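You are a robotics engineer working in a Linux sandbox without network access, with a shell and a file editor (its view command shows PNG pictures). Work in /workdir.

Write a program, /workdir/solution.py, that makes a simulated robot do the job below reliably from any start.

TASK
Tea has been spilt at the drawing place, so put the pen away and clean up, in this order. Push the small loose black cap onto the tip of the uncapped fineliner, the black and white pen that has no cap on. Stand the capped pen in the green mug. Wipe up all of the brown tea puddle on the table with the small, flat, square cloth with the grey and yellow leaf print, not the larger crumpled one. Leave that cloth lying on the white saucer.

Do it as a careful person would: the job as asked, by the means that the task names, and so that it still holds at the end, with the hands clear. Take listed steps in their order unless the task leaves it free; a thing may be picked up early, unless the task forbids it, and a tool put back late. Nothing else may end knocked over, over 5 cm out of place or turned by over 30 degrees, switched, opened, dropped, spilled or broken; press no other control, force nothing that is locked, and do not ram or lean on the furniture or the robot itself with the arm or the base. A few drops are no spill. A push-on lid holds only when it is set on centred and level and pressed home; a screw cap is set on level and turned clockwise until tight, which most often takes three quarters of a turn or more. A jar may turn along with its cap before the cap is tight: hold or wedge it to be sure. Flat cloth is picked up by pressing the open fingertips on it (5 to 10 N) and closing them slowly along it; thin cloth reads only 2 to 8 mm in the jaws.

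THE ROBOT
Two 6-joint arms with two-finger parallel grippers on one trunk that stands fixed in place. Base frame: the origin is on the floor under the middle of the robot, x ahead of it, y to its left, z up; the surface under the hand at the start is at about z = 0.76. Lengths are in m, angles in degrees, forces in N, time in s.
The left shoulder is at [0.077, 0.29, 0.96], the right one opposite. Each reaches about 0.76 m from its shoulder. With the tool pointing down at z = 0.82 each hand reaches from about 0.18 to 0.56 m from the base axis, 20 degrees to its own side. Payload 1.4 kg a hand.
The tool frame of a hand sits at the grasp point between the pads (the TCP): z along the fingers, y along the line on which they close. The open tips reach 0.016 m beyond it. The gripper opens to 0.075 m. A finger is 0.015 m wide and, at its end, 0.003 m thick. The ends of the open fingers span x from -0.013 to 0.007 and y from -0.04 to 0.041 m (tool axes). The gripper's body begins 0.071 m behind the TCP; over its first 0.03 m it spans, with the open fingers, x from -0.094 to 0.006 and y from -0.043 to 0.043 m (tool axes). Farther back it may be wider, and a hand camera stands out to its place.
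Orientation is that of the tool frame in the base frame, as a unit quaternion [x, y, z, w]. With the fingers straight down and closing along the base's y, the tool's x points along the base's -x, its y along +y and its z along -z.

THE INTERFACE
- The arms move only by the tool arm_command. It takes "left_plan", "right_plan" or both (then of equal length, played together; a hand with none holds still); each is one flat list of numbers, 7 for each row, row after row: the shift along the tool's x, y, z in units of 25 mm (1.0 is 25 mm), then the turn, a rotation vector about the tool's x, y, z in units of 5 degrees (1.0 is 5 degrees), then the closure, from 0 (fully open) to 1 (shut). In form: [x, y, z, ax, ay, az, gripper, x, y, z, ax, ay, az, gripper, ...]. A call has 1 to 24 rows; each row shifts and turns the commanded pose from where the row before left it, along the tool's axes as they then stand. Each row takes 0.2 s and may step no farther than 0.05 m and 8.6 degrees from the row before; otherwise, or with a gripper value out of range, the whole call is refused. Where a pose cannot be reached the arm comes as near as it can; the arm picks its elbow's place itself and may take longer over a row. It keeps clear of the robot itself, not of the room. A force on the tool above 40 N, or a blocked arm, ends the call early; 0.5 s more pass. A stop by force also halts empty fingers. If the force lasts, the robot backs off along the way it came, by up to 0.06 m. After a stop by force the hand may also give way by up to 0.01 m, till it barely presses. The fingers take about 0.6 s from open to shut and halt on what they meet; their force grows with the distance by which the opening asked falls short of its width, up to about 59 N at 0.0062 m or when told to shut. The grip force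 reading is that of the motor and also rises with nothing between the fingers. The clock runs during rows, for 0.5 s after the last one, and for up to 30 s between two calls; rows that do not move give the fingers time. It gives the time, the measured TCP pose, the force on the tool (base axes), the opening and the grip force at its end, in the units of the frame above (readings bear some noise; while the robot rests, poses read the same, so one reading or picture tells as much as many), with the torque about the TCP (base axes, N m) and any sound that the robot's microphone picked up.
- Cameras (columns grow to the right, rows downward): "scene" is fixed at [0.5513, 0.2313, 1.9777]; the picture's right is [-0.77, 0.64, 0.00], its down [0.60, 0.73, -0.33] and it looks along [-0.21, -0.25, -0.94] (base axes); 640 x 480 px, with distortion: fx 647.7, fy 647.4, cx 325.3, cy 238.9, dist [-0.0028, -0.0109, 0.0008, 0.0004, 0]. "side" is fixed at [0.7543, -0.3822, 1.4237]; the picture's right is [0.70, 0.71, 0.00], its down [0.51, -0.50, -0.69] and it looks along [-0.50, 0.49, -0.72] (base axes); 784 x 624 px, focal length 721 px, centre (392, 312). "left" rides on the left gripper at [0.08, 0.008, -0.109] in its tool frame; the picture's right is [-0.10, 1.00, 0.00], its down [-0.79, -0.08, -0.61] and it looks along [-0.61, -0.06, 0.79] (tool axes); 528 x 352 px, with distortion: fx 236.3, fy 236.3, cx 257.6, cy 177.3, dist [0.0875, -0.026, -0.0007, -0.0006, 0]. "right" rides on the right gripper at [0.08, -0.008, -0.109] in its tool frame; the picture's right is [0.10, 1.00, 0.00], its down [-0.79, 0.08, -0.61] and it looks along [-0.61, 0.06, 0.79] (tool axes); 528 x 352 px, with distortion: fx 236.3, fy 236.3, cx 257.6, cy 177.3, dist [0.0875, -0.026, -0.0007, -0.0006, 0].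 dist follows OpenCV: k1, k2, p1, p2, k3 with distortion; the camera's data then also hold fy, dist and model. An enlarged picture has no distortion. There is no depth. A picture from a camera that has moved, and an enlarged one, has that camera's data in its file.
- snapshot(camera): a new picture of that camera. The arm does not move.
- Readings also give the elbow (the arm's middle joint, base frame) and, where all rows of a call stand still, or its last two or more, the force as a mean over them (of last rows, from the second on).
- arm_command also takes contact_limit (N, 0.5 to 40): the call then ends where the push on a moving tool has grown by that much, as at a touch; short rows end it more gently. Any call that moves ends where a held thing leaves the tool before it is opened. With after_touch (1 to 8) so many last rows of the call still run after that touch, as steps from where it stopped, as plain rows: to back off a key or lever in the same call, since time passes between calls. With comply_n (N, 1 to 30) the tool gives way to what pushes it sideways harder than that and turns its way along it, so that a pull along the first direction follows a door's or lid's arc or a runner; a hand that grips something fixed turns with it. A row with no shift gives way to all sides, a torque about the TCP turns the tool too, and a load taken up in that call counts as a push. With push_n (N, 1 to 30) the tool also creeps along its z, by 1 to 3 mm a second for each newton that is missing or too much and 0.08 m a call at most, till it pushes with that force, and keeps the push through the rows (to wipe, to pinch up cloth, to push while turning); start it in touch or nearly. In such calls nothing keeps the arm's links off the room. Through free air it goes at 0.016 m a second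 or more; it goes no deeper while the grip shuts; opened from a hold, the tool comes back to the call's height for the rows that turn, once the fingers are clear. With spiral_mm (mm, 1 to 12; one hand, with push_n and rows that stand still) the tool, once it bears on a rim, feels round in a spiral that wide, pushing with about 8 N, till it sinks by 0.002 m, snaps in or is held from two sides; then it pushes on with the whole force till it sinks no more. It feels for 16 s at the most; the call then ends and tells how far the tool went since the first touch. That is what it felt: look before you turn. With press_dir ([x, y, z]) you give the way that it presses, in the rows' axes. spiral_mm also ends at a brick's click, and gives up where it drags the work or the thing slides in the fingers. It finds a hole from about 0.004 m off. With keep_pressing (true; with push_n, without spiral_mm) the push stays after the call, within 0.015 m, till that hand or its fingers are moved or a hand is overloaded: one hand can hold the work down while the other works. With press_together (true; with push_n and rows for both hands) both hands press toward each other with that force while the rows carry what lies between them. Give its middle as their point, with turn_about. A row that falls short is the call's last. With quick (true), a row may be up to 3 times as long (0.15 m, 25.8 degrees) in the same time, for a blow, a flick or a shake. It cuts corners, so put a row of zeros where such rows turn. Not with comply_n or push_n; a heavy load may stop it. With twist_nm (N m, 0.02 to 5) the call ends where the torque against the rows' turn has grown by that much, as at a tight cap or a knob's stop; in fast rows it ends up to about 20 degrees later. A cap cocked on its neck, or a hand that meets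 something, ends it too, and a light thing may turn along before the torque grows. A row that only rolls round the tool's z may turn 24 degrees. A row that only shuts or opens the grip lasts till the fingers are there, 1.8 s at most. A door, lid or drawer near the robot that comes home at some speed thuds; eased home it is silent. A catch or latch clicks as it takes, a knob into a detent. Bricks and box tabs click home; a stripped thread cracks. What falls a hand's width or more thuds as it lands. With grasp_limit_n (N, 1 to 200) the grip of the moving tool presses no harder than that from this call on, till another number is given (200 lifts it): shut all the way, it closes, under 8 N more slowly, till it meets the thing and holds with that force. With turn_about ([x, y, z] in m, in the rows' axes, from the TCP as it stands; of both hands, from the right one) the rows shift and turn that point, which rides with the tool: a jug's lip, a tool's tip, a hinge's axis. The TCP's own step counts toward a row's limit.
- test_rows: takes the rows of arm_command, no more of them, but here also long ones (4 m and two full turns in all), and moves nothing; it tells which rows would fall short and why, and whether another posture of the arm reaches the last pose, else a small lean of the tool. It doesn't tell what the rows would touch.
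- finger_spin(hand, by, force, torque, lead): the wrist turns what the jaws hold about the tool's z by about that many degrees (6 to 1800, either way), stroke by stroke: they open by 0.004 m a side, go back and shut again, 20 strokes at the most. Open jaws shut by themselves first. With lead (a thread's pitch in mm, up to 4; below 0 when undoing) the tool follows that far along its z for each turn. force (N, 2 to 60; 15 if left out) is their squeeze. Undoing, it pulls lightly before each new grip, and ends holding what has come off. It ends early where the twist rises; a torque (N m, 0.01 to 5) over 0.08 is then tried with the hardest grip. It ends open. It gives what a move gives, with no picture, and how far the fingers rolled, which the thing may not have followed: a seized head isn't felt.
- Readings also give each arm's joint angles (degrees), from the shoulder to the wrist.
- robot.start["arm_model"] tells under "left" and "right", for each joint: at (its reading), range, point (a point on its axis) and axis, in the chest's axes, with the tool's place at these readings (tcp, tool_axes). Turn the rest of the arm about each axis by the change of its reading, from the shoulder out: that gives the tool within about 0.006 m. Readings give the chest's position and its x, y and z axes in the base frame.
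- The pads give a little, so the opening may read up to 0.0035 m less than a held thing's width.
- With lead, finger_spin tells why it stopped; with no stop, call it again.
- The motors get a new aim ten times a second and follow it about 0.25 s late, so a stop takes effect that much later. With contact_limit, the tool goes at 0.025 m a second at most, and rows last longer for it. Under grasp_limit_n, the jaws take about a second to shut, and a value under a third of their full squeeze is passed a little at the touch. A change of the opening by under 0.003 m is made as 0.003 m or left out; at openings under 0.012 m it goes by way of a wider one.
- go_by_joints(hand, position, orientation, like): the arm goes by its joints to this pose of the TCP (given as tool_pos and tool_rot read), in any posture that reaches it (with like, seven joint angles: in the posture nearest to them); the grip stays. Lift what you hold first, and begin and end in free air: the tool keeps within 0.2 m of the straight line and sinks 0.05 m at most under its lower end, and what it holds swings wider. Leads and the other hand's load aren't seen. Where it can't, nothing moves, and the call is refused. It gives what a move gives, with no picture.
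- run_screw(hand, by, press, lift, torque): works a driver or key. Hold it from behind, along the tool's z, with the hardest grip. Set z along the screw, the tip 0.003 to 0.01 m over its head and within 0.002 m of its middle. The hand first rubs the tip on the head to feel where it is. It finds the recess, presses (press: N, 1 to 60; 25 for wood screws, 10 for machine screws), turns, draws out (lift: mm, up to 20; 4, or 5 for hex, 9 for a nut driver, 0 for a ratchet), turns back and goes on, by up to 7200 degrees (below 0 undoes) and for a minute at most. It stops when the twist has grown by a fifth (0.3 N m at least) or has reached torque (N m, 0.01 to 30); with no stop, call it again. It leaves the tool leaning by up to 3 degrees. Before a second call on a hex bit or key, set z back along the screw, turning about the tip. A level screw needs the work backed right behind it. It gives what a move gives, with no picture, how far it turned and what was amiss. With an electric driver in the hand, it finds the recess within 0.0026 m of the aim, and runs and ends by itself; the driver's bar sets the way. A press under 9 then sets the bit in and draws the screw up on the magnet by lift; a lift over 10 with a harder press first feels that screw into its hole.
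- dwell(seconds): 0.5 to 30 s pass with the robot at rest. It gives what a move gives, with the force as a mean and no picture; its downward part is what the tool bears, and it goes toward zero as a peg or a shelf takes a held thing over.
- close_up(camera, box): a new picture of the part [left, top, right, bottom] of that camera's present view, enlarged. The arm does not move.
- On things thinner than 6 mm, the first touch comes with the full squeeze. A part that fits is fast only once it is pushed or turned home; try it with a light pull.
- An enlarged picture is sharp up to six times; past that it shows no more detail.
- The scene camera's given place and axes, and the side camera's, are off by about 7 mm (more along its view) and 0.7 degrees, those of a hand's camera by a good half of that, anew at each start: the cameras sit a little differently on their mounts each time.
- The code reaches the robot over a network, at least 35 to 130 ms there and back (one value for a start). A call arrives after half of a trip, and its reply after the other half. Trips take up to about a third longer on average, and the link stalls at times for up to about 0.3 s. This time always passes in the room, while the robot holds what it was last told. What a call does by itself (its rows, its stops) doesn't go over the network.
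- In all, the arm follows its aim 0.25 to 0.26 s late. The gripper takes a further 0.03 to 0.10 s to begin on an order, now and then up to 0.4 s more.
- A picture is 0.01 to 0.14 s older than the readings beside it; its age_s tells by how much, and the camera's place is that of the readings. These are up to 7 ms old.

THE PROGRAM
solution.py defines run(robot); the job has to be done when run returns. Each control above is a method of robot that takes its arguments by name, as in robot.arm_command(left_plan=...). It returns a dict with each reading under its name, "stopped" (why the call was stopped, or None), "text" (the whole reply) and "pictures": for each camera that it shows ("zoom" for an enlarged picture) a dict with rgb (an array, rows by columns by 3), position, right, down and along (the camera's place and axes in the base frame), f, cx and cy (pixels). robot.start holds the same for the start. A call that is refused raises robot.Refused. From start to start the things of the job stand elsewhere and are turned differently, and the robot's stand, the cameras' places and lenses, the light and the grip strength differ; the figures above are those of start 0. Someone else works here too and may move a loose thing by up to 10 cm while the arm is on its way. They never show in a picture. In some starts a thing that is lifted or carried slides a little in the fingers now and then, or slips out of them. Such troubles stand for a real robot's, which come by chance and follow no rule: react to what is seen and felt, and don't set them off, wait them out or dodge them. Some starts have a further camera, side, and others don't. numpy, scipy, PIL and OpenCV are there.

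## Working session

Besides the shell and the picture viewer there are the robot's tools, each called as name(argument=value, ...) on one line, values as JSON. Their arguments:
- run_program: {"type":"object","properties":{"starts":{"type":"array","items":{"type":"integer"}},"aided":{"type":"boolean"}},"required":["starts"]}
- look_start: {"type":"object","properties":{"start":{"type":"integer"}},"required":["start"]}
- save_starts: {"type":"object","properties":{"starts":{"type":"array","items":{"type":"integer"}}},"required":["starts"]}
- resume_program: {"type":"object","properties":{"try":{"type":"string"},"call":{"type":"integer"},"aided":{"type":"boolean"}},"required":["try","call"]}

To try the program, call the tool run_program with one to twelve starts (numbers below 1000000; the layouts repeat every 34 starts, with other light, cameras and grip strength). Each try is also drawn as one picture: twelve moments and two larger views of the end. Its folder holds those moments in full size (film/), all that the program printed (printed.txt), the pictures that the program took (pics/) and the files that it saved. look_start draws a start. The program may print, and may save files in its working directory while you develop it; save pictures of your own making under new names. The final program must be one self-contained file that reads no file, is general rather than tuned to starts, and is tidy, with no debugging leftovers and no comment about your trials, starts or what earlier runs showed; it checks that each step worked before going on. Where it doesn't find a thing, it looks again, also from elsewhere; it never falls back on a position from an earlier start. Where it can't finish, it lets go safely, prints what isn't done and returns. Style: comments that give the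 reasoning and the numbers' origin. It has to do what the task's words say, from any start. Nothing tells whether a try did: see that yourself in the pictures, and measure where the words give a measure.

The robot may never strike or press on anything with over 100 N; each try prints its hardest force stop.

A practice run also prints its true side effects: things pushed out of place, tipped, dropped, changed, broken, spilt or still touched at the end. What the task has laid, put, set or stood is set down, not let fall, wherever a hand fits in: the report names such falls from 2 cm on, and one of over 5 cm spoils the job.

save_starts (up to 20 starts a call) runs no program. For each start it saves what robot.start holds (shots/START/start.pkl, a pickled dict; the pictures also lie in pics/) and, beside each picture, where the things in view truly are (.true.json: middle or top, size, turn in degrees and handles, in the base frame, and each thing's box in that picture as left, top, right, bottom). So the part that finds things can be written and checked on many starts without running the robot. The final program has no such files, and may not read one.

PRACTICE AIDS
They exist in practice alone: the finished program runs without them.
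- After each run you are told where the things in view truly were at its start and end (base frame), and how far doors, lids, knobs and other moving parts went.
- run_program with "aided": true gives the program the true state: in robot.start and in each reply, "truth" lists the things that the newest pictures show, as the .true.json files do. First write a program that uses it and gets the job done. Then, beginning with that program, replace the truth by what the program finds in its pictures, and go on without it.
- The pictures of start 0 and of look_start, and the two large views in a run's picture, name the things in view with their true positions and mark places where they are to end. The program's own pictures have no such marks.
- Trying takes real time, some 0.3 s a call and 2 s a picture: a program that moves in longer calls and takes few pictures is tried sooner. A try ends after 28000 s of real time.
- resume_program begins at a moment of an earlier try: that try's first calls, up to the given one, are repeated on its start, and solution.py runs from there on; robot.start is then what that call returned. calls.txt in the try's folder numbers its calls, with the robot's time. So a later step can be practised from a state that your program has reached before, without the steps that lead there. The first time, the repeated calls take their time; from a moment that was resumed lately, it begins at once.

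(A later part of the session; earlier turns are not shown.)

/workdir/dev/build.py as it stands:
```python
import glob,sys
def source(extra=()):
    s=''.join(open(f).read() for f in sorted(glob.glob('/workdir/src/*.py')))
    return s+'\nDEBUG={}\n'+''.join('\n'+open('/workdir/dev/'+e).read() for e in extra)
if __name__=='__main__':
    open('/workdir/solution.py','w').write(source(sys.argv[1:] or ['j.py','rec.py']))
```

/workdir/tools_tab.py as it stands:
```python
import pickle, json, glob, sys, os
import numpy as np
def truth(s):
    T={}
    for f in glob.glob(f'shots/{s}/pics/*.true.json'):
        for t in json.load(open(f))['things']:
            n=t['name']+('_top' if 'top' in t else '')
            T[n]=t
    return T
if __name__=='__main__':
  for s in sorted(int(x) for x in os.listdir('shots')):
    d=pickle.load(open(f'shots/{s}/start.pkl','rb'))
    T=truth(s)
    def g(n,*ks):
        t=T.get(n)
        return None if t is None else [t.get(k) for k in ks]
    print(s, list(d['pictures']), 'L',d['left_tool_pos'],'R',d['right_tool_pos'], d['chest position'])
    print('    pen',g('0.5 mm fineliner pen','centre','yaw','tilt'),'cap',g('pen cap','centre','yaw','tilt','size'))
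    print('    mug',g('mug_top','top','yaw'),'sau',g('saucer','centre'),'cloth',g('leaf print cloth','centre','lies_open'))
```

```bash
cd /workdir && sed -n 1,330p src/j_job.py
```

```text
# ---------------------------------------------------------------------------------- looking and handling

OUTLINES = {"pen": WHOLE_PEN, "cap": WHOLE_CAP, "capped pen": CAPPED_PEN}
CLOTH_BUNDLE = Rod((-0.025, 0.0, 0.025), (-1.0, 0.0, 0.0), 0.05, 0.025)     # in the tool's frame


class Grasp:
    """A way of taking a rod from the table: `backward` has its front on the camera's side."""

    def __init__(self, room, hand, name, rod, backward):
        self.hand, self.rod = hand, rod
        if rod.stands:
            self.back, headings = 0.020, hand.bearing(rod.front) + np.radians([-60, 30])
        else:
            self.back = {"pen": 0.075, "cap": 0.028, "capped pen": CAPPED_LENGTH - 0.02}[name]
            headings = np.repeat(heading_of(-rod.axis if backward else rod.axis), 2)
        self.axes, self.mark = room.axes_for(hand, rod.at(self.back), headings, (0, 38), 8 if backward else 20,
                                             but=name, opening=0.04, loaded=False)

    def pose(self, height=0.0):
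        if self.rod.stands:     # the pads reach a little past the grip, and leave the mouth free
            return placed(self.axes, (0.0, 0.0, 0.012), self.rod.at(self.back) + height * UP)
        return placed(self.axes, FINGERTIP, on_table(self.rod.at(self.back), height - 0.001))

    def outcome(self):
        """The hand as it would be with the rod in it."""
        return self.hand.supposing(self.rod.moved(np.linalg.inv(self.pose())))


class Worker:
    """Finds things, takes them up and sets them down."""

    def __init__(self, robot):
        self.rig = Rig(robot)
        self.eyes = Eyes(self.rig)
        self.room = Room(self.rig, self.eyes)
        self.places = self.room.places
        self.misjudged = set()          # things that seemed moved and were not

    def parking(self, hand):
        """Beside the table's near edge, out of every camera's way."""
        side = 1 if hand is self.rig.left else -1
        return pose_of(pointing_down(side * np.pi / 4), [0.2, side * 0.52, 0.97])

    def look_round(self):
        for hand in self.rig.hands:
            hand.go(self.parking(hand), 0.04)
        view = self.room.survey()
        self.eyes.map = TableMap(view)
        for name in ("pen", "cap", "mug", "saucer", "cloth", "puddle"):
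            self.spot(name, view)
        self.room.far = 0.05 + max(middle_of(place)[0] for place in (MIDDLE, *self.places.values()))

    def spot(self, name, view):
        """Whether the view shows the thing; if so, its place is noted."""
        place = FINDERS[name](view)
        if place is None:
            return False
        if name in self.room.doubted and np.linalg.norm(middle_of(place) - middle_of(self.places[name])) < 0.005:
            self.misjudged.add(name)
        self.places[name] = place
        self.room.doubted.discard(name)
        return True

    def travel(self, hand, target, but=None):
        """Rise clear of the table, and of a mug whose place is in doubt; then go to the target."""
        floor = 0.025 + (MUG_HEIGHT + 0.02) * ("mug" in self.room.doubted)
        lowest = Body(hand, hand.joints).heights.min()
        if lowest < floor:
            hand.withdraw((floor + 0.02 - lowest) * UP)
        self.room.travel(hand, target, but)

    def park(self, hand):
        if np.linalg.norm(twist(hand.pose, self.parking(hand))) > 0.15:
            self.travel(hand, self.parking(hand))
            hand.fingers(FULL_OPENING)

    def uncover(self, point):
        """Move the hands so that the scene camera sees all that lies round the point."""
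        for hand in sorted(self.rig.hands, key=lambda hand: bool(hand.holds)):
            if hand.holds:
                self.travel(hand, self.room.aside(hand, point))
            else:
                self.park(hand)

    def views(self, near):
        """One view of the table after another: from the scene camera, then from a free hand's."""
        self.uncover(near)
        yield self.room.survey()
        for hand in self.rig.hands:
            if hand.holds:
                self.travel(hand, self.room.aside(hand, on_table(hand.pose[:3, 3])))
                yield self.room.survey()
        for hand, side in zip(self.rig.hands, (1, -1)):
            if not hand.holds:
                for y in (0.25, 0.05):
                    spot = np.array([0.43, side * y, TABLE_Z + 0.18])
                    self.travel(hand, pose_of(pointing_down(hand.bearing(spot), 35), spot))
                    yield self.eyes.look(hand)
                self.park(hand)

    def find(self, name):
        """Where the thing is; it is looked for if that is not known."""
        if name in self.room.doubted or name not in self.places:
            near = middle_of(self.places.get(name, MIDDLE))
            if not any(self.spot(name, view) for view in self.views(near)):
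                raise Trouble(f"the {name} is nowhere to be seen")
        return self.places[name]

    def check_places(self, hand):
        """Look from the hand and from above.  Where bare wood shows in a thing's place, it was moved."""
        from_hand = self.eyes.look(hand)
        from_above = self.room.without_arms(self.eyes.whole("scene"))
        for name in ("mug", "saucer", "cloth"):
            if name not in self.places or name in self.room.doubted:
                continue
            middle = middle_of(self.places[name])
            if name == "mug":
                points = np.vstack([circle(middle + height * UP, MUG_RADIUS - 0.009) for height in (0.01, MUG_HEIGHT)])
            elif name == "saucer":
                points = circle(middle + SAUCER_HEIGHT * UP, SAUCER_RADIUS - 0.01)
            else:
                points = middle + 0.7 * (self.places[name][::37] - middle)
            views = [from_above] + [from_hand] * from_hand.located
            bare = max(self.eyes.map.shows_wood(view, points) for view in views)
            DEBUG['bare'](name, bare)
            if bare > (0.3 if name in self.misjudged else 0.06):
                self.room.doubted.add(name)
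                raise Trouble(f"the {name} has been moved")
        return from_hand

    def holder_of(self, name):
        return next((hand for hand in self.rig.hands if hand.holds == name), None)

    def lay_cloth(self, hand, spot, axes):
        self.travel(hand, placed(axes, FINGERTIP, spot + (HOVER + 0.02) * UP), but="saucer")
        self.check_places(hand)
        hand.go(placed(axes, FINGERTIP, spot + 0.015 * UP), 0.012)
        self.check_places(hand)
        hand.release(0.05, 8)
        hand.withdraw((HOVER + 0.02) * UP)

    def set_down(self, hand, heading=0.0):
        """Put what the hand holds on bare wood, a rod with about that heading, and park the hand."""
        if hand.holds == "cloth":
            spot = max(circle(MIDDLE, 0.04, 8), key=self.eyes.map.bare_under)
            axes, _ = self.room.axes_for(hand, spot + 0.02 * UP, hand.bearing(spot) + np.array([-1, 1]))
            self.lay_cloth(hand, spot, axes)
        elif hand.holds:
            target = self.room.onto_table(hand, heading)
            self.travel(hand, shifted(target, 0.05 * UP))
            self.check_places(hand)
            hand.go(target, 0.008)
            hand.release(0.03)
            hand.withdraw(HOVER * UP)
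        self.park(hand)

    def pick(self, name, grasp):
        """Take a rod.  On the way down the hand's camera checks twice that it is where it was."""
        hand = grasp.hand
        self.travel(hand, grasp.pose(HOVER))
        for height in (0.032, 0.0):
            view = self.check_places(hand) if height else self.eyes.look(hand)
            seen, contrast = OUTLINES[name].fit_on_table(grasp.rod, [view], 0.0015)
            DEBUG['pick'](self, hand, name, grasp.rod, seen, contrast, view)
            if contrast < SEEN or np.linalg.norm(seen.middle - grasp.rod.middle) > 0.012:
                self.room.doubted.add(name)
                raise Trouble(f"the {name} has been moved")
            grasp.rod = seen
            if height:
                hand.go(grasp.pose(height), 0.02, within=0.0015)
        hand.fingers(0.034)
        hand.go(grasp.pose(), 0.007, within=0.001 if name == "cap" else None)
        del self.places[name]
        if name == "cap":       # close gently, or the first finger to arrive knocks it over
            hand.fingers(0.018)
            hand.fingers(0.0, grasp_limit_n=7)
        hand.fingers(0.0, grasp_limit_n=200)
        hand.fingers(0.0, 2)
        if not 0.006 < hand.opening < 0.0135:
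            hand.release(0.034)
            raise Trouble(f"the fingers missed the {name}")
        held = grasp.rod.moved(np.linalg.inv(hand.pose))        # the fingers centre it between them
        hand.holds, hand.load = name, Rod(held.front * [1, 0, 1], held.axis * [1, 0, 1], held.length)
        hand.withdraw(0.045 * UP)

    def fetch(self, name, serves, heading=0.0):
        """The hand that holds the rod in a way that `serves` the next step.

        If it cannot be taken up so, it is taken anyhow and laid in the middle, with that heading.
        """
        for _ in range(4):
            hand = self.holder_of(name)
            if hand and serves(hand):
                return hand
            if hand:
                self.set_down(hand, heading)
            rod = self.find(name)
            self.uncover(rod.middle)
            if name == "capped pen":    # either end may stand in the mug
                ways = [(rod, True), (rod.reversed(), True)]
            else:
                ways = [(rod, False)] + [(rod, True)] * (not rod.stands)
            grasps = [Grasp(self.room, hand, name, *way) for hand in self.rig.hands for way in ways]
            grasps = [grasp for grasp in grasps if grasp.mark > Room.ENOUGH]
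            if not grasps:
                raise Trouble(f"the {name} lies out of reach")
            grasp = max(grasps, key=lambda grasp: (serves(grasp.outcome()), not grasp.hand.holds, grasp.mark))
            self.set_down(grasp.hand)
            self.pick(name, grasp)
        raise Trouble(f"the {name} cannot be got into a good grip")


# ---------------------------------------------------------------------------------- capping

class Capping:
    """The left hand holds the pen and the right hand the cap.  Places and forces are given in the
    cap's axes: into it, downward, and across.

    The pen's tip fits the mouth too closely to go in straight.  So it comes slanting down, and a
    little low; its upper edge dips into the mouth, and pushed upward it centres itself there.
    From that seat it can be brought in line and slid in.
    """

    AIM = np.array([-0.001, 0.0045, 0.0])       # the middle of the range from which it finds the seat
    SEAT = np.array([0.0034, 0.0014, 0.0])      # where pictures show the tip when it is seated
    BEARING = np.array([2.0, -1.2, 0.0])        # the force that keeps it there

    def __init__(self, worker):
        self.worker, self.rig, self.eyes = worker, worker.rig, worker.eyes
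        self.left, self.right = self.rig.hands
        self.force, self.postures, self.leads = None, None, None

    def sight(self, hand, outline, views, spread):
        """Where the views show what the hand holds.  It may have slid, so look wider if need be."""
        for times in (1, 3):
            seen, contrast = outline.fit(hand.rod, views, hand.pose, times * np.array(spread))
            DEBUG['meet'](self, hand, outline, seen, contrast, views)
            if contrast > 2 * SEEN:
                break
        if contrast < SEEN:
            name = hand.holds
            self.part()
            self.worker.set_down(hand)
            raise Trouble(f"the {name} is not seen where the hand should hold it")
        return seen

    def measure(self):
        """Learn how the pen and the cap lie in the hands, from two sides.  Gives the tip's place.

        Only their places relative to each other matter.  The cap rides with its hand's camera, and
        the scene camera's picture is laid onto the cap, so the hands' misreadings drop out.
        """
        left, right = self.rig.hands
        spot = (left.rod.at(0.03) + right.rod.at(0.01)) / 2
        reach = 0.035 + np.linalg.norm(left.rod.front - right.rod.front) / 2
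        near, above = (self.eyes.close(camera, spot, reach) for camera in ("right", "scene"))
        right.feel(self.sight(right, CAP_FRONT, [near], [0.0005, 0.0007, 0.001, 0.01, 0.003, 0.01]))
        cap = self.sight(right, CAP_FRONT, [above], [0.0015, 0.0015, 0.0015, 0.005, 0.015, 0.005])
        above.position = above.position + right.rod.front - cap.front
        right.feel(Rod(right.rod.front, cap.axis, CAP_LENGTH))
        left.feel(self.sight(left, PEN_FRONT, [near, above], [0.002, 0.0015, 0.002, 0.01, 0.025, 0.01]))
        DEBUG['tip'](self, 'seen')
        return self.tip

    @property
    def axes(self):
        return basis(-self.right.rod.axis, -UP)

    @property
    def tip(self):
        """Where the readings put the pen's tip."""
        return (self.left.rod.front - self.right.rod.front) @ self.axes

    def pen_pose(self, tilt, tip):
        """The left hand's pose with the pen so tilted, and its tip there."""
        rotation = swing(self.left.rod.axis, self.axes @ level(tilt)) @ self.left.pose[:3, :3]
        return placed(rotation, self.left.load.front, self.right.rod.front + self.axes @ tip)

    def brace(self):
        """Take the hands' postures, and their commands' leads, as those with no force between them."""
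        self.force, self.postures = np.zeros(3), [hand.joints for hand in self.rig.hands]
        self.leads = [hand.command - hand.joints for hand in self.rig.hands]

    def press(self, forces, posture=None):
        """Rows in which pen and cap push on each other with these forces, while the pen goes to a posture."""
        postures = [self.postures[0] if posture is None else posture, self.postures[1]]
        ways = np.linspace(self.postures, postures, len(forces) + 1, axis=1)[:, 1:]
        self.force, self.postures, forces = forces[-1], postures, forces @ self.axes.T
        self.rig.play({hand: np.clip(way + lead + hand.arm.give(way, hand.load.front, sign * forces),
                                     hand.arm.low, hand.arm.high)
                       for hand, way, lead, sign in zip(self.rig.hands, ways, self.leads, (1, -1))})

    def guide(self, tilt, tip, force):
        """Lead the pen to that tilt and place while the force goes over to a new one."""
        self.press(np.linspace(self.force, force, 9)[1:], self.left.joints_for(self.pen_pose(tilt, tip)))
        DEBUG['tip'](self, 'guided')

    def part(self):
        """Let the force off, and draw the pen back from the cap."""
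        if self.force is not None:
            self.press(np.linspace(self.force, 0.0, 4)[1:], self.left.joints)
        self.force = None
        self.left.withdraw(max(self.tip[0] + 0.02, 0.005) * self.right.rod.axis, 0.008)

    def seat(self):
        """Aim, touch, and push the tip into its seat.  False if pictures do not show it there."""
        for short in (0.012, 0.003, 0.0, 0.0, 0.0):
            self.left.go(self.pen_pose(TILT, self.AIM - [short, 0, 0]), 0.01, within=0.0008)
            miss = np.abs(self.measure() - self.AIM)
            if not short and np.all(miss < [0.002, 0.001, 0.001]):
                break
        self.brace()
        for push in (0.3, 2.0):
            self.guide(TILT, self.AIM + [0.003, 0, 0], (push, 0, 0))
        for _ in range(4):
            miss = self.measure() - self.SEAT
            if np.linalg.norm(miss[1:]) < 0.0007 and miss[0] > -0.0012:
                return True
            if not (-0.0003 < miss[1] < 0.006 and abs(miss[2]) < 0.0012 + 1.5 * miss[1] and miss[0] < 0.002):
                return False        # from here it would slide off the rim
            self.guide(TILT, self.SEAT - miss * [0, 0.3, 0.5], self.BEARING)
        return False

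    def slide_in(self):
        """Bring the seated pen in line and slide it in.  False if it goes astray."""
        for share in (2 / 3, 1 / 3, 0.0):
            self.guide(share * TILT, self.SEAT * [1, share, 0] + [0.003 * (1 - share), 0, 0], self.BEARING)
```

```bash
cd /workdir && sed -n 331,600p src/j_job.py; cat dev/dry.py dev/sim.py dev/ed.py
```

```text
            if np.linalg.norm(self.tip[1:]) > 0.007:
                return False
        for _ in range(5):
            if np.linalg.norm(self.tip[1:]) > 0.006 or self.tip[0] > PEN_SHOULDER - 0.003:
                break
            self.guide(0.0, self.tip * [1, 0, 0], (3, 0, 0))
        return np.linalg.norm(self.tip[1:]) < 0.005 and 0.010 < self.tip[0] < PEN_SHOULDER + 0.008

    def pulse(self, force):
        """Build a force up along the pen and let it off again, within one call: a call that ends
        with the joints wound up counts as blocked, and the robot's backing off would pull the cap off."""
        self.postures, self.leads = [hand.joints for hand in self.rig.hands], (0.0, 0.0)
        rise = np.append(np.linspace(0, force, 7)[1:], force)
        self.press(np.outer(np.append(rise, rise[::-1] - force / 6 * (np.arange(7) > 0)), (1, 0, 0)))
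        DEBUG['tip'](self, 'pulse %g' % force)

    def snap(self):
        """Push the cap home.  It is fast if it is heard to snap, or if it withstands a light pull."""
        for force in (15, 22):
            self.rig.heard = ""
            self.pulse(force)
            if "snap" in self.rig.heard and "pop" not in self.rig.heard:
                return True
        depth = self.tip[0]
        self.pulse(-3.5)        # a loose cap slides at 2 N, a fast one holds over 5 N
        return self.tip[0] > max(depth, PEN_SHOULDER - 0.003) - 0.003

    def join(self):
        """From 4 cm apart to the cap being fast.  False, with the two apart, if it will not go on."""
        self.measure()
        for _ in range(5):
            if self.seat() and self.slide_in() and self.snap():
                return True
            DEBUG['say']('  entry failed', (self.tip * 1000).round(1))
            self.part()
        return False


# ---------------------------------------------------------------------------------- the job

class Job(Worker):
    """The steps of the job.  Each can be begun again after Trouble, from whatever state that left."""

    def __init__(self, robot):
        super().__init__(robot)
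        self.wet_view = None            # the puddle before it was first touched

    def cap_pen(self):
        left, right = self.rig.hands
        while (left.holds, right.holds) != ("pen", "cap"):
            # The pen points away from its hand's camera; the cap's mouth must be in view of its own.
            self.fetch("pen", lambda hand: hand.name == "left" and hand.load.axis[0] < 0, left.bearing(MIDDLE))
            self.fetch("cap", lambda hand: hand.name == "right" and hand.load.axis[0] > -0.5, right.bearing(MIDDLE) + np.pi)
        pen_pose, cap_pose, mark = self.room.meeting(left, right)
        DEBUG['fine_']('meeting', DEBUG['marks'])
        if mark < Room.ENOUGH:
            self.set_down(right)
            raise Trouble("the hands find no room to meet")
        if Body(left, left.joints).gap_to(Body.at(right, cap_pose)) < 0.03:
            self.travel(left, self.room.aside(left, on_table(cap_pose[:3, 3])))
        self.travel(right, cap_pose)
        right.go(cap_pose, within=0.002)
        self.check_places(right)
        self.travel(left, shifted(pen_pose, 0.02 * UP))
        self.eyes.look(left)
        left.go(pen_pose, 0.015)
        if not Capping(self).join():
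            self.set_down(right)
            raise Trouble("the cap did not go on")
        pen = left.rod.reversed()
        right.holds = "capped pen"
        right.feel(Rod(pen.front, pen.axis, CAPPED_LENGTH))
        left.release(0.035)
        left.withdraw(-0.045 * left.pose[:3, 2])

    def pen_stands(self):
        foot = self.find("mug").foot
        self.uncover(foot)
        return pen_in_mug(self.room.close(foot + MUG_HEIGHT * UP, 0.07), foot)

    def stand_pen(self):
        if not self.holder_of("capped pen") and self.pen_stands():
            return
        self.find("mug")
        hand = self.fetch("capped pen", lambda hand: self.room.into_mug(hand)[2] > Room.ENOUGH)
        self.set_down(self.rig.other(hand))
        over, inside, _ = self.room.into_mug(hand)
        DEBUG['fine_']('mug', DEBUG['marks'])
        self.travel(hand, over)
        self.check_places(hand)
        hand.go(over, 0.02, within=0.002)
        hand.go(inside, 0.012)
        self.check_places(hand)
        self.room.stood_pen = level(heading_of(-hand.rod.axis))
        hand.release(0.04)
        hand.withdraw(-0.05 * hand.pose[:3, 2])
        if not self.pen_stands():
            self.room.doubted.add("mug")
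            raise Trouble("the pen is not seen in the mug")

    def plan_pinch(self, hand):
        """Best done square to the cloth's edges, which gives the shortest bundle."""
        points = self.places["cloth"]
        edge = np.radians(cv2.minAreaRect(points[:, :2].astype(np.float32))[2])
        spot = on_table(middle_of(points))
        return self.room.axes_for(hand, spot, hand.bearing(spot) + np.array([-1.2, 1.2]), but="saucer", opening=FULL_OPENING,
                                  liked=lambda heading: 0.85 + 0.15 * np.cos(4 * (heading - edge)))

    def plan_wipe(self, hand, points):
        middle = middle_of(points)
        rim = points[np.argmax(points @ circle(np.zeros(3), 1.0, 8).T, axis=0)]
        return self.room.axes_for(hand, middle + 0.8 * (rim - middle) + 0.005 * UP, hand.bearing(middle) + np.array([-1.5, 1.5]),
                                  rolls=(-20, 20), opening=0.007, loaded=False)

    def plan_laying(self, hand):
        spot = self.places["saucer"] + SAUCER_HEIGHT * UP
        return self.room.axes_for(hand, spot, hand.bearing(spot) + np.array([-1.5, 1.5]), but="saucer", opening=0.05)

    def pinch(self, hand):
        """Press the open fingertips on the cloth and draw them together slowly."""
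        axes, _ = self.plan_pinch(hand)
        spot = on_table(middle_of(self.places["cloth"]))
        self.travel(hand, placed(axes, FINGERTIP, spot + HOVER * UP))
        self.check_places(hand)
        hand.go(placed(axes, FINGERTIP, spot + 0.025 * UP), 0.02, within=0.0015)
        self.check_places(hand)
        hand.go(placed(axes, FINGERTIP, spot + 0.003 * UP), 0.008)
        del self.places["cloth"]
        resting = hand.command
        pressing = resting + hand.arm.give(hand.joints, FINGERTIP, -7 * UP)     # the task says 5 to 10 N
        self.rig.play({hand: np.linspace(resting, pressing, 6)[1:]})
        DEBUG['cloth'](self, hand, 'pressed')
        hand.fingers(0.0, 15, grasp_limit_n=200)
        DEBUG['cloth'](self, hand, 'shut')
        self.rig.play({hand: np.linspace(pressing, resting, 5)[1:]})
        if hand.opening < EMPTY:
            raise Trouble("the fingers did not gather the cloth")
        hand.holds, hand.load = "cloth", CLOTH_BUNDLE
        hand.withdraw(0.075 * UP)
        DEBUG['cloth'](self, hand, 'lifted')

    def take_cloth(self, *plans):
        """The hand with the cloth, which can carry out the first plan and, if it may be, the others."""
        for _ in range(3):
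            hand = self.holder_of("cloth")
            if hand and plans[0](hand)[1] > Room.ENOUGH:
                return hand
            for hand in self.rig.hands:     # a hand that cannot use the cloth passes it on by way of the table
                self.set_down(hand)
            self.find("cloth")
            marks = {hand: [plan(hand)[1] for plan in (self.plan_pinch, *plans)] for hand in self.rig.hands}
            DEBUG['fine_']('cloth marks', {h.name: np.round(m, 2) for h, m in marks.items()})
            hand = max(marks, key=lambda hand: (*(mark > Room.ENOUGH for mark in marks[hand]), min(marks[hand])))
            if marks[hand][0] < Room.ENOUGH:
                break
            self.pinch(hand)
        raise Trouble("the cloth cannot be brought to where it is needed")

    def rub(self, hand, points, slant):
        """Sweep the cloth over the points in strokes 12 mm apart, pressing lightly.  Gives its track."""
        axes, _ = self.plan_wipe(hand, points)
        DEBUG['fine_']('wipe', DEBUG['marks'])
        across = level(heading_of(axes[:, 1]) + slant)      # sideways the leaning fingers do not dig in
        ahead = np.cross(across, UP)
        lines = np.linspace((points @ ahead).max(), (points @ ahead).min(), 2 + int(np.ptp(points @ ahead) / 0.012))
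        corners = []
        for k, line in enumerate(lines):
            near = points[np.abs(points @ ahead - line) < 0.012] @ across
            if len(near):
                corners += [on_table(line * ahead + end * across, 0.005) for end in (near.min() - 0.005, near.max() + 0.005)[::(-1) ** k]]
        spots = np.vstack([np.linspace(a, b, 2 + int(np.linalg.norm(b - a) / 0.01))[1:] for a, b in zip(corners, corners[1:])])

        # Draw the spots that lie too near the mug, or too far off, toward the one that is easiest.
        def ease(spots):
            bodies = (Body.at(hand, placed(axes, FINGERTIP, spots + height * UP), loaded=False) for height in (0, HOVER))
            return np.min([self.room.marks(body)[0] for body in bodies], axis=(0, 1))
        easiest = spots[np.argmax(ease(spots))]
        if ease(easiest) < Room.ENOUGH:
            raise Trouble("some tea lies out of reach")
        drawn = spots + np.linspace(0, 1, 21)[:, None, None] * (easiest - spots)
        spots = drawn[np.argmax(ease(drawn) > Room.ENOUGH, axis=0), np.arange(len(spots))]
        self.travel(hand, placed(axes, FINGERTIP, spots[0] + HOVER * UP))
        self.check_places(hand)
        hand.go(placed(axes, FINGERTIP, spots[0]), 0.012)
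        postures = hand.joints_for(placed(axes, FINGERTIP, spots))
        going = np.gradient(spots, axis=0)
        forces = -4 * UP + 3 * going / np.maximum(np.linalg.norm(going, axis=1, keepdims=True), 0.004)
        forces *= np.minimum(np.minimum(np.arange(len(spots)) + 1, np.arange(len(spots))[::-1]) / 2, 1)[:, None]
        self.rig.play({hand: hand.led(postures) + hand.arm.give(postures, FINGERTIP, forces)})
        DEBUG['cloth'](self, hand, 'rubbed')
        hand.withdraw(HOVER * UP)
        return spots

    def wipe_tea(self):
        self.find("saucer")
        puddle = self.find("puddle")
        middle = middle_of(puddle)
        hand = self.take_cloth(lambda hand: self.plan_wipe(hand, puddle), self.plan_laying)
        aside = self.room.aside(hand, middle)

        def look():
            self.travel(hand, aside)
            return self.room.close(middle, 0.10)

        def near(points, others, reach):
            return cKDTree(np.reshape(others, (-1, 3))[:, :2]).query(points[:, :2])[0] < reach

        self.wet_view = self.wet_view or look()
        self.rub(hand, puddle, 0.0)
        wet, dry = tea_left(self.wet_view, look(), puddle), []
        DEBUG['wet'](self, wet, puddle)
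        wider = middle + 1.3 * (puddle - middle)        # the first pass pushes some tea past the edges
        for count, slant in enumerate(np.radians([35, -35, 0, 35, -35])):
            track = self.rub(hand, wet if count else np.vstack([wet, wider]), slant)
            before, wet = wet, tea_left(self.wet_view, look(), puddle)
            DEBUG['wet'](self, wet, puddle)
            if len(wet) < 0.05 * len(puddle):           # a speck that rubbing does not change is in the wood
                dry += list(wet[near(wet, before, 0.003) & near(wet, track, 0.012)])
            wet = wet[~near(wet, dry, 0.003)]
            if len(wet) < 10:                           # square millimetres: less than one drop
                return
        raise Trouble("some tea is left")

    def cloth_lies(self):
        """Whether the cloth lies on the saucer, well within its rim."""
        saucer = self.find("saucer")
        off = np.linalg.norm(middle_of(self.find("cloth"))[:2] - saucer[:2])
        DEBUG['fine_']('cloth off the saucer by', off)
        return off < 0.6 * SAUCER_RADIUS

    def leave_cloth(self):
        if not self.holder_of("cloth") and self.cloth_lies():
            return
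        saucer = self.find("saucer")
        hand = self.take_cloth(self.plan_laying)
        self.lay_cloth(hand, saucer + 0.006 * UP, self.plan_laying(hand)[0])
        if not self.cloth_lies():
            raise Trouble("the cloth does not lie on the saucer")

    def let_go(self):
        for hand in sorted(self.rig.hands, key=lambda hand: bool(hand.holds)):
            self.set_down(hand)

    def attempt(self, name, step, times):
        """Whether the step got done.  Before each try, things that were moved are looked for."""
        for _ in range(times):
            try:
                for thing in sorted(self.room.doubted & {"mug", "saucer"}):
                    self.find(thing)
                step()
                return True
            except Trouble as trouble:
                DEBUG['say'](f"While {name}, {trouble}.")
        return False


def run(robot):
    job = Job(robot)
    steps = {"capping the pen": job.cap_pen, "standing the pen in the mug": job.stand_pen,
             "wiping up the tea": job.wipe_tea, "leaving the cloth on the saucer": job.leave_cloth}
    undone = []
    job.look_round()
    for name, step in steps.items():
        if not job.attempt(name, step, 6):
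            undone.append(name)
    job.attempt("letting go", job.let_go, 3)
    print("Not done:", ", ".join(undone) or "nothing")
# offline dry run of the whole flow with perception faked
import sys; sys.argv=[sys.argv[0]]+sys.argv[1:]
exec(open('/workdir/dev/sim.py').read().split("if __name__")[0])
for k in('pick','meet','tip','cloth','wet','bare'): DEBUG[k]=lambda *a:None
DEBUG['say']=print; DEBUG['fine_']=lambda *a:(print('   ',a[0],*([a[1][0],a[1][1].min(),a[1][2].round(2)] if isinstance(a[1],tuple) else a[1:])) if os.environ.get('V') else None)
TableMap.shows_wood=lambda s,v,p:0.0
Outline.fit=lambda s,rod,*a:(rod,0.6)
def dry(k,change=None):
    job,f=setup(k); e=job.eyes; world=dict(job.places)
    def look(h): v=e.camera(h.name); v.located=True; return v
    e.look=look; e.whole=e.camera; e.close=lambda n,*a:e.camera(n); e.survey=lambda *a:e.camera('scene')
    G=globals(); G['pen_in_mug']=lambda *a:job.room.stood_pen is not None; G['tea_left']=lambda *a:np.zeros((0,3))
    for n in FINDERS: FINDERS[n]=lambda v,n=n:world.get(n)
    old=Hand.release if not hasattr(Hand,'rel0') else Hand.rel0; Hand.rel0=old
    def release(h,*a):
        if h.holds=='cloth': world['cloth']=world['cloth']-world['cloth'].mean(0)+on_table(h.pose[:3,3])
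        elif h.holds:
            r=h.rod; ax=r.axis if r.stands else unit(r.axis*[1,1,0]); world[h.holds]=r if r.stands else Rod(on_table(r.middle,0.005)+ax*r.length/2,ax,r.length)
            if os.environ.get('V'): print('    released',h.holds,h.name,r.middle.round(3),r.axis.round(2))
        old(h,*a)
    Hand.release=release
    def join(c): c.measure(); c.left.go(c.pen_pose(TILT,c.AIM)); c.brace(); c.guide(0.0,np.array([0.023,0,0]),(0,0,0)); c.pulse(15); return True
    Capping.join=join; job.world=world
    if change: change(job)
    return job
def whole(job):
    out=[]
    for s in(job.cap_pen,job.stand_pen,job.wipe_tea,job.leave_cloth,job.let_go): t=time.time(); out.append('%s %.0f'%(job.attempt(s.__name__,s,2),time.time()-t))
    return out
if __name__=='__main__':
    for k in sys.argv[1:]: print(k,whole(dry(int(k))))
# offline: a fake robot that follows commands exactly; planning over layouts with the true places
exec(open('/workdir/dev/off.py').read())
from tools_tab import truth
os.chdir('/workdir')
class Fake:
    def __init__(s,k):
        s.start=pickle.load(open(f'shots/{k}/start.pkl','rb')); s.n=0; s.rows=0
def setup(k):
    f=Fake(k); job=Job(f); rig=job.rig
    def play(paths,closure=None,**o):
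        paths=rig.fine_enough(paths)
        for h,p in paths.items():
            h.command=p[-1]; h.joints=p[-1].copy(); f.rows+=len(p)
            if closure is not None: h.closure=closure; h.opening=max(0.075*(1-closure),0.008)
    rig.play=play
    T=truth(k); v=survey_of('008_start0'); base=np.array([0.416,0.084]); sh=np.array(T['0.5 mm fineliner pen']['centre'][:2])-base
    m=TableMap.__new__(TableMap); m.plan=MAP.plan.__class__.__new__(Plan); m.plan.origin=MAP.plan.origin+sh; m.plan.step=0.001
    bare=BARE.copy(); g=np.dstack(np.meshgrid(np.arange(bare.shape[0]),np.arange(bare.shape[1]),indexing='ij'))*0.001+m.plan.origin
    mug=T.get('mug') or {'centre':[0.55,-0.2,0],'yaw':0}; sau=T['saucer']
    for c,r in((mug['centre'],0.05),(sau['centre'],0.062)): bare&=np.linalg.norm(g-c[:2],axis=2)>r
    m.bare=cv2.distanceTransform(bare.astype(np.uint8),cv2.DIST_L2,3)*0.001; job.eyes.map=m
    P=job.places; a=level(np.radians(-9)); P['pen']=Rod(on_table(base+sh,0.005)+0.06*a,a,PEN_LENGTH)
    P['cap']=Rod(on_table(np.array([0.339,0])+sh),-UP,CAP_LENGTH); P['mug']=Mug(on_table(mug['centre']),level(np.radians(mug['yaw']))); P['saucer']=on_table(sau['centre'])
    x,y=np.mgrid[-48:49:2,-48:49:2]*0.001; sq=np.stack([x.ravel(),y.ravel(),0*x.ravel()],1)
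    P['cloth']=on_table(np.array([0.442,0.163])+sh)+sq@turn(UP*np.radians(-6)).T; P['puddle']=on_table(np.array([0.47,-0.05])+sh)+sq[np.linalg.norm(sq,axis=1)<0.042]
    for h in rig.hands: h.go(job.parking(h),0.04)
    job.room.far=0.05+max(middle_of(p)[0] for p in P.values())
    return job,f
MAP=TableMap(survey_of('008_start0')); BARE=MAP.bare>0
BARE[100:420,230:480]=True
def desc(A): return 'hd %4.0f lean %2.0f'%(np.degrees(heading_of(np.cross(A[:,1],UP))),np.degrees(np.arccos(-A[2,2])))
def sub(f,a,b,n=1):
    f='/workdir/'+f; s=open(f).read(); assert s.count(a)>=1,(f,a); open(f,'w').write(s.replace(a,b) if n==0 else s.replace(a,b,n))
def between(f,a,b,new):
    """replace from marker a up to (not including) marker b"""
    f='/workdir/'+f; s=open(f).read(); i=s.index(a); j=s.index(b,i+1) if b else len(s); open(f,'w').write(s[:i]+new+s[j:])
```

```bash
cd /workdir && cp -r src bak/src_020 && time python3 dev/dry.py 2 13 && python3 dev/build.py && wc -l solution.py
```

```text
2 ['True 5', 'True 2', 'True 7', 'True 1', 'True 0']
13 ['True 5', 'True 2', 'True 7', 'True 1', 'True 0']
2109 solution.py
real	0m30.049s
user	0m28.249s
sys	0m1.975s
```

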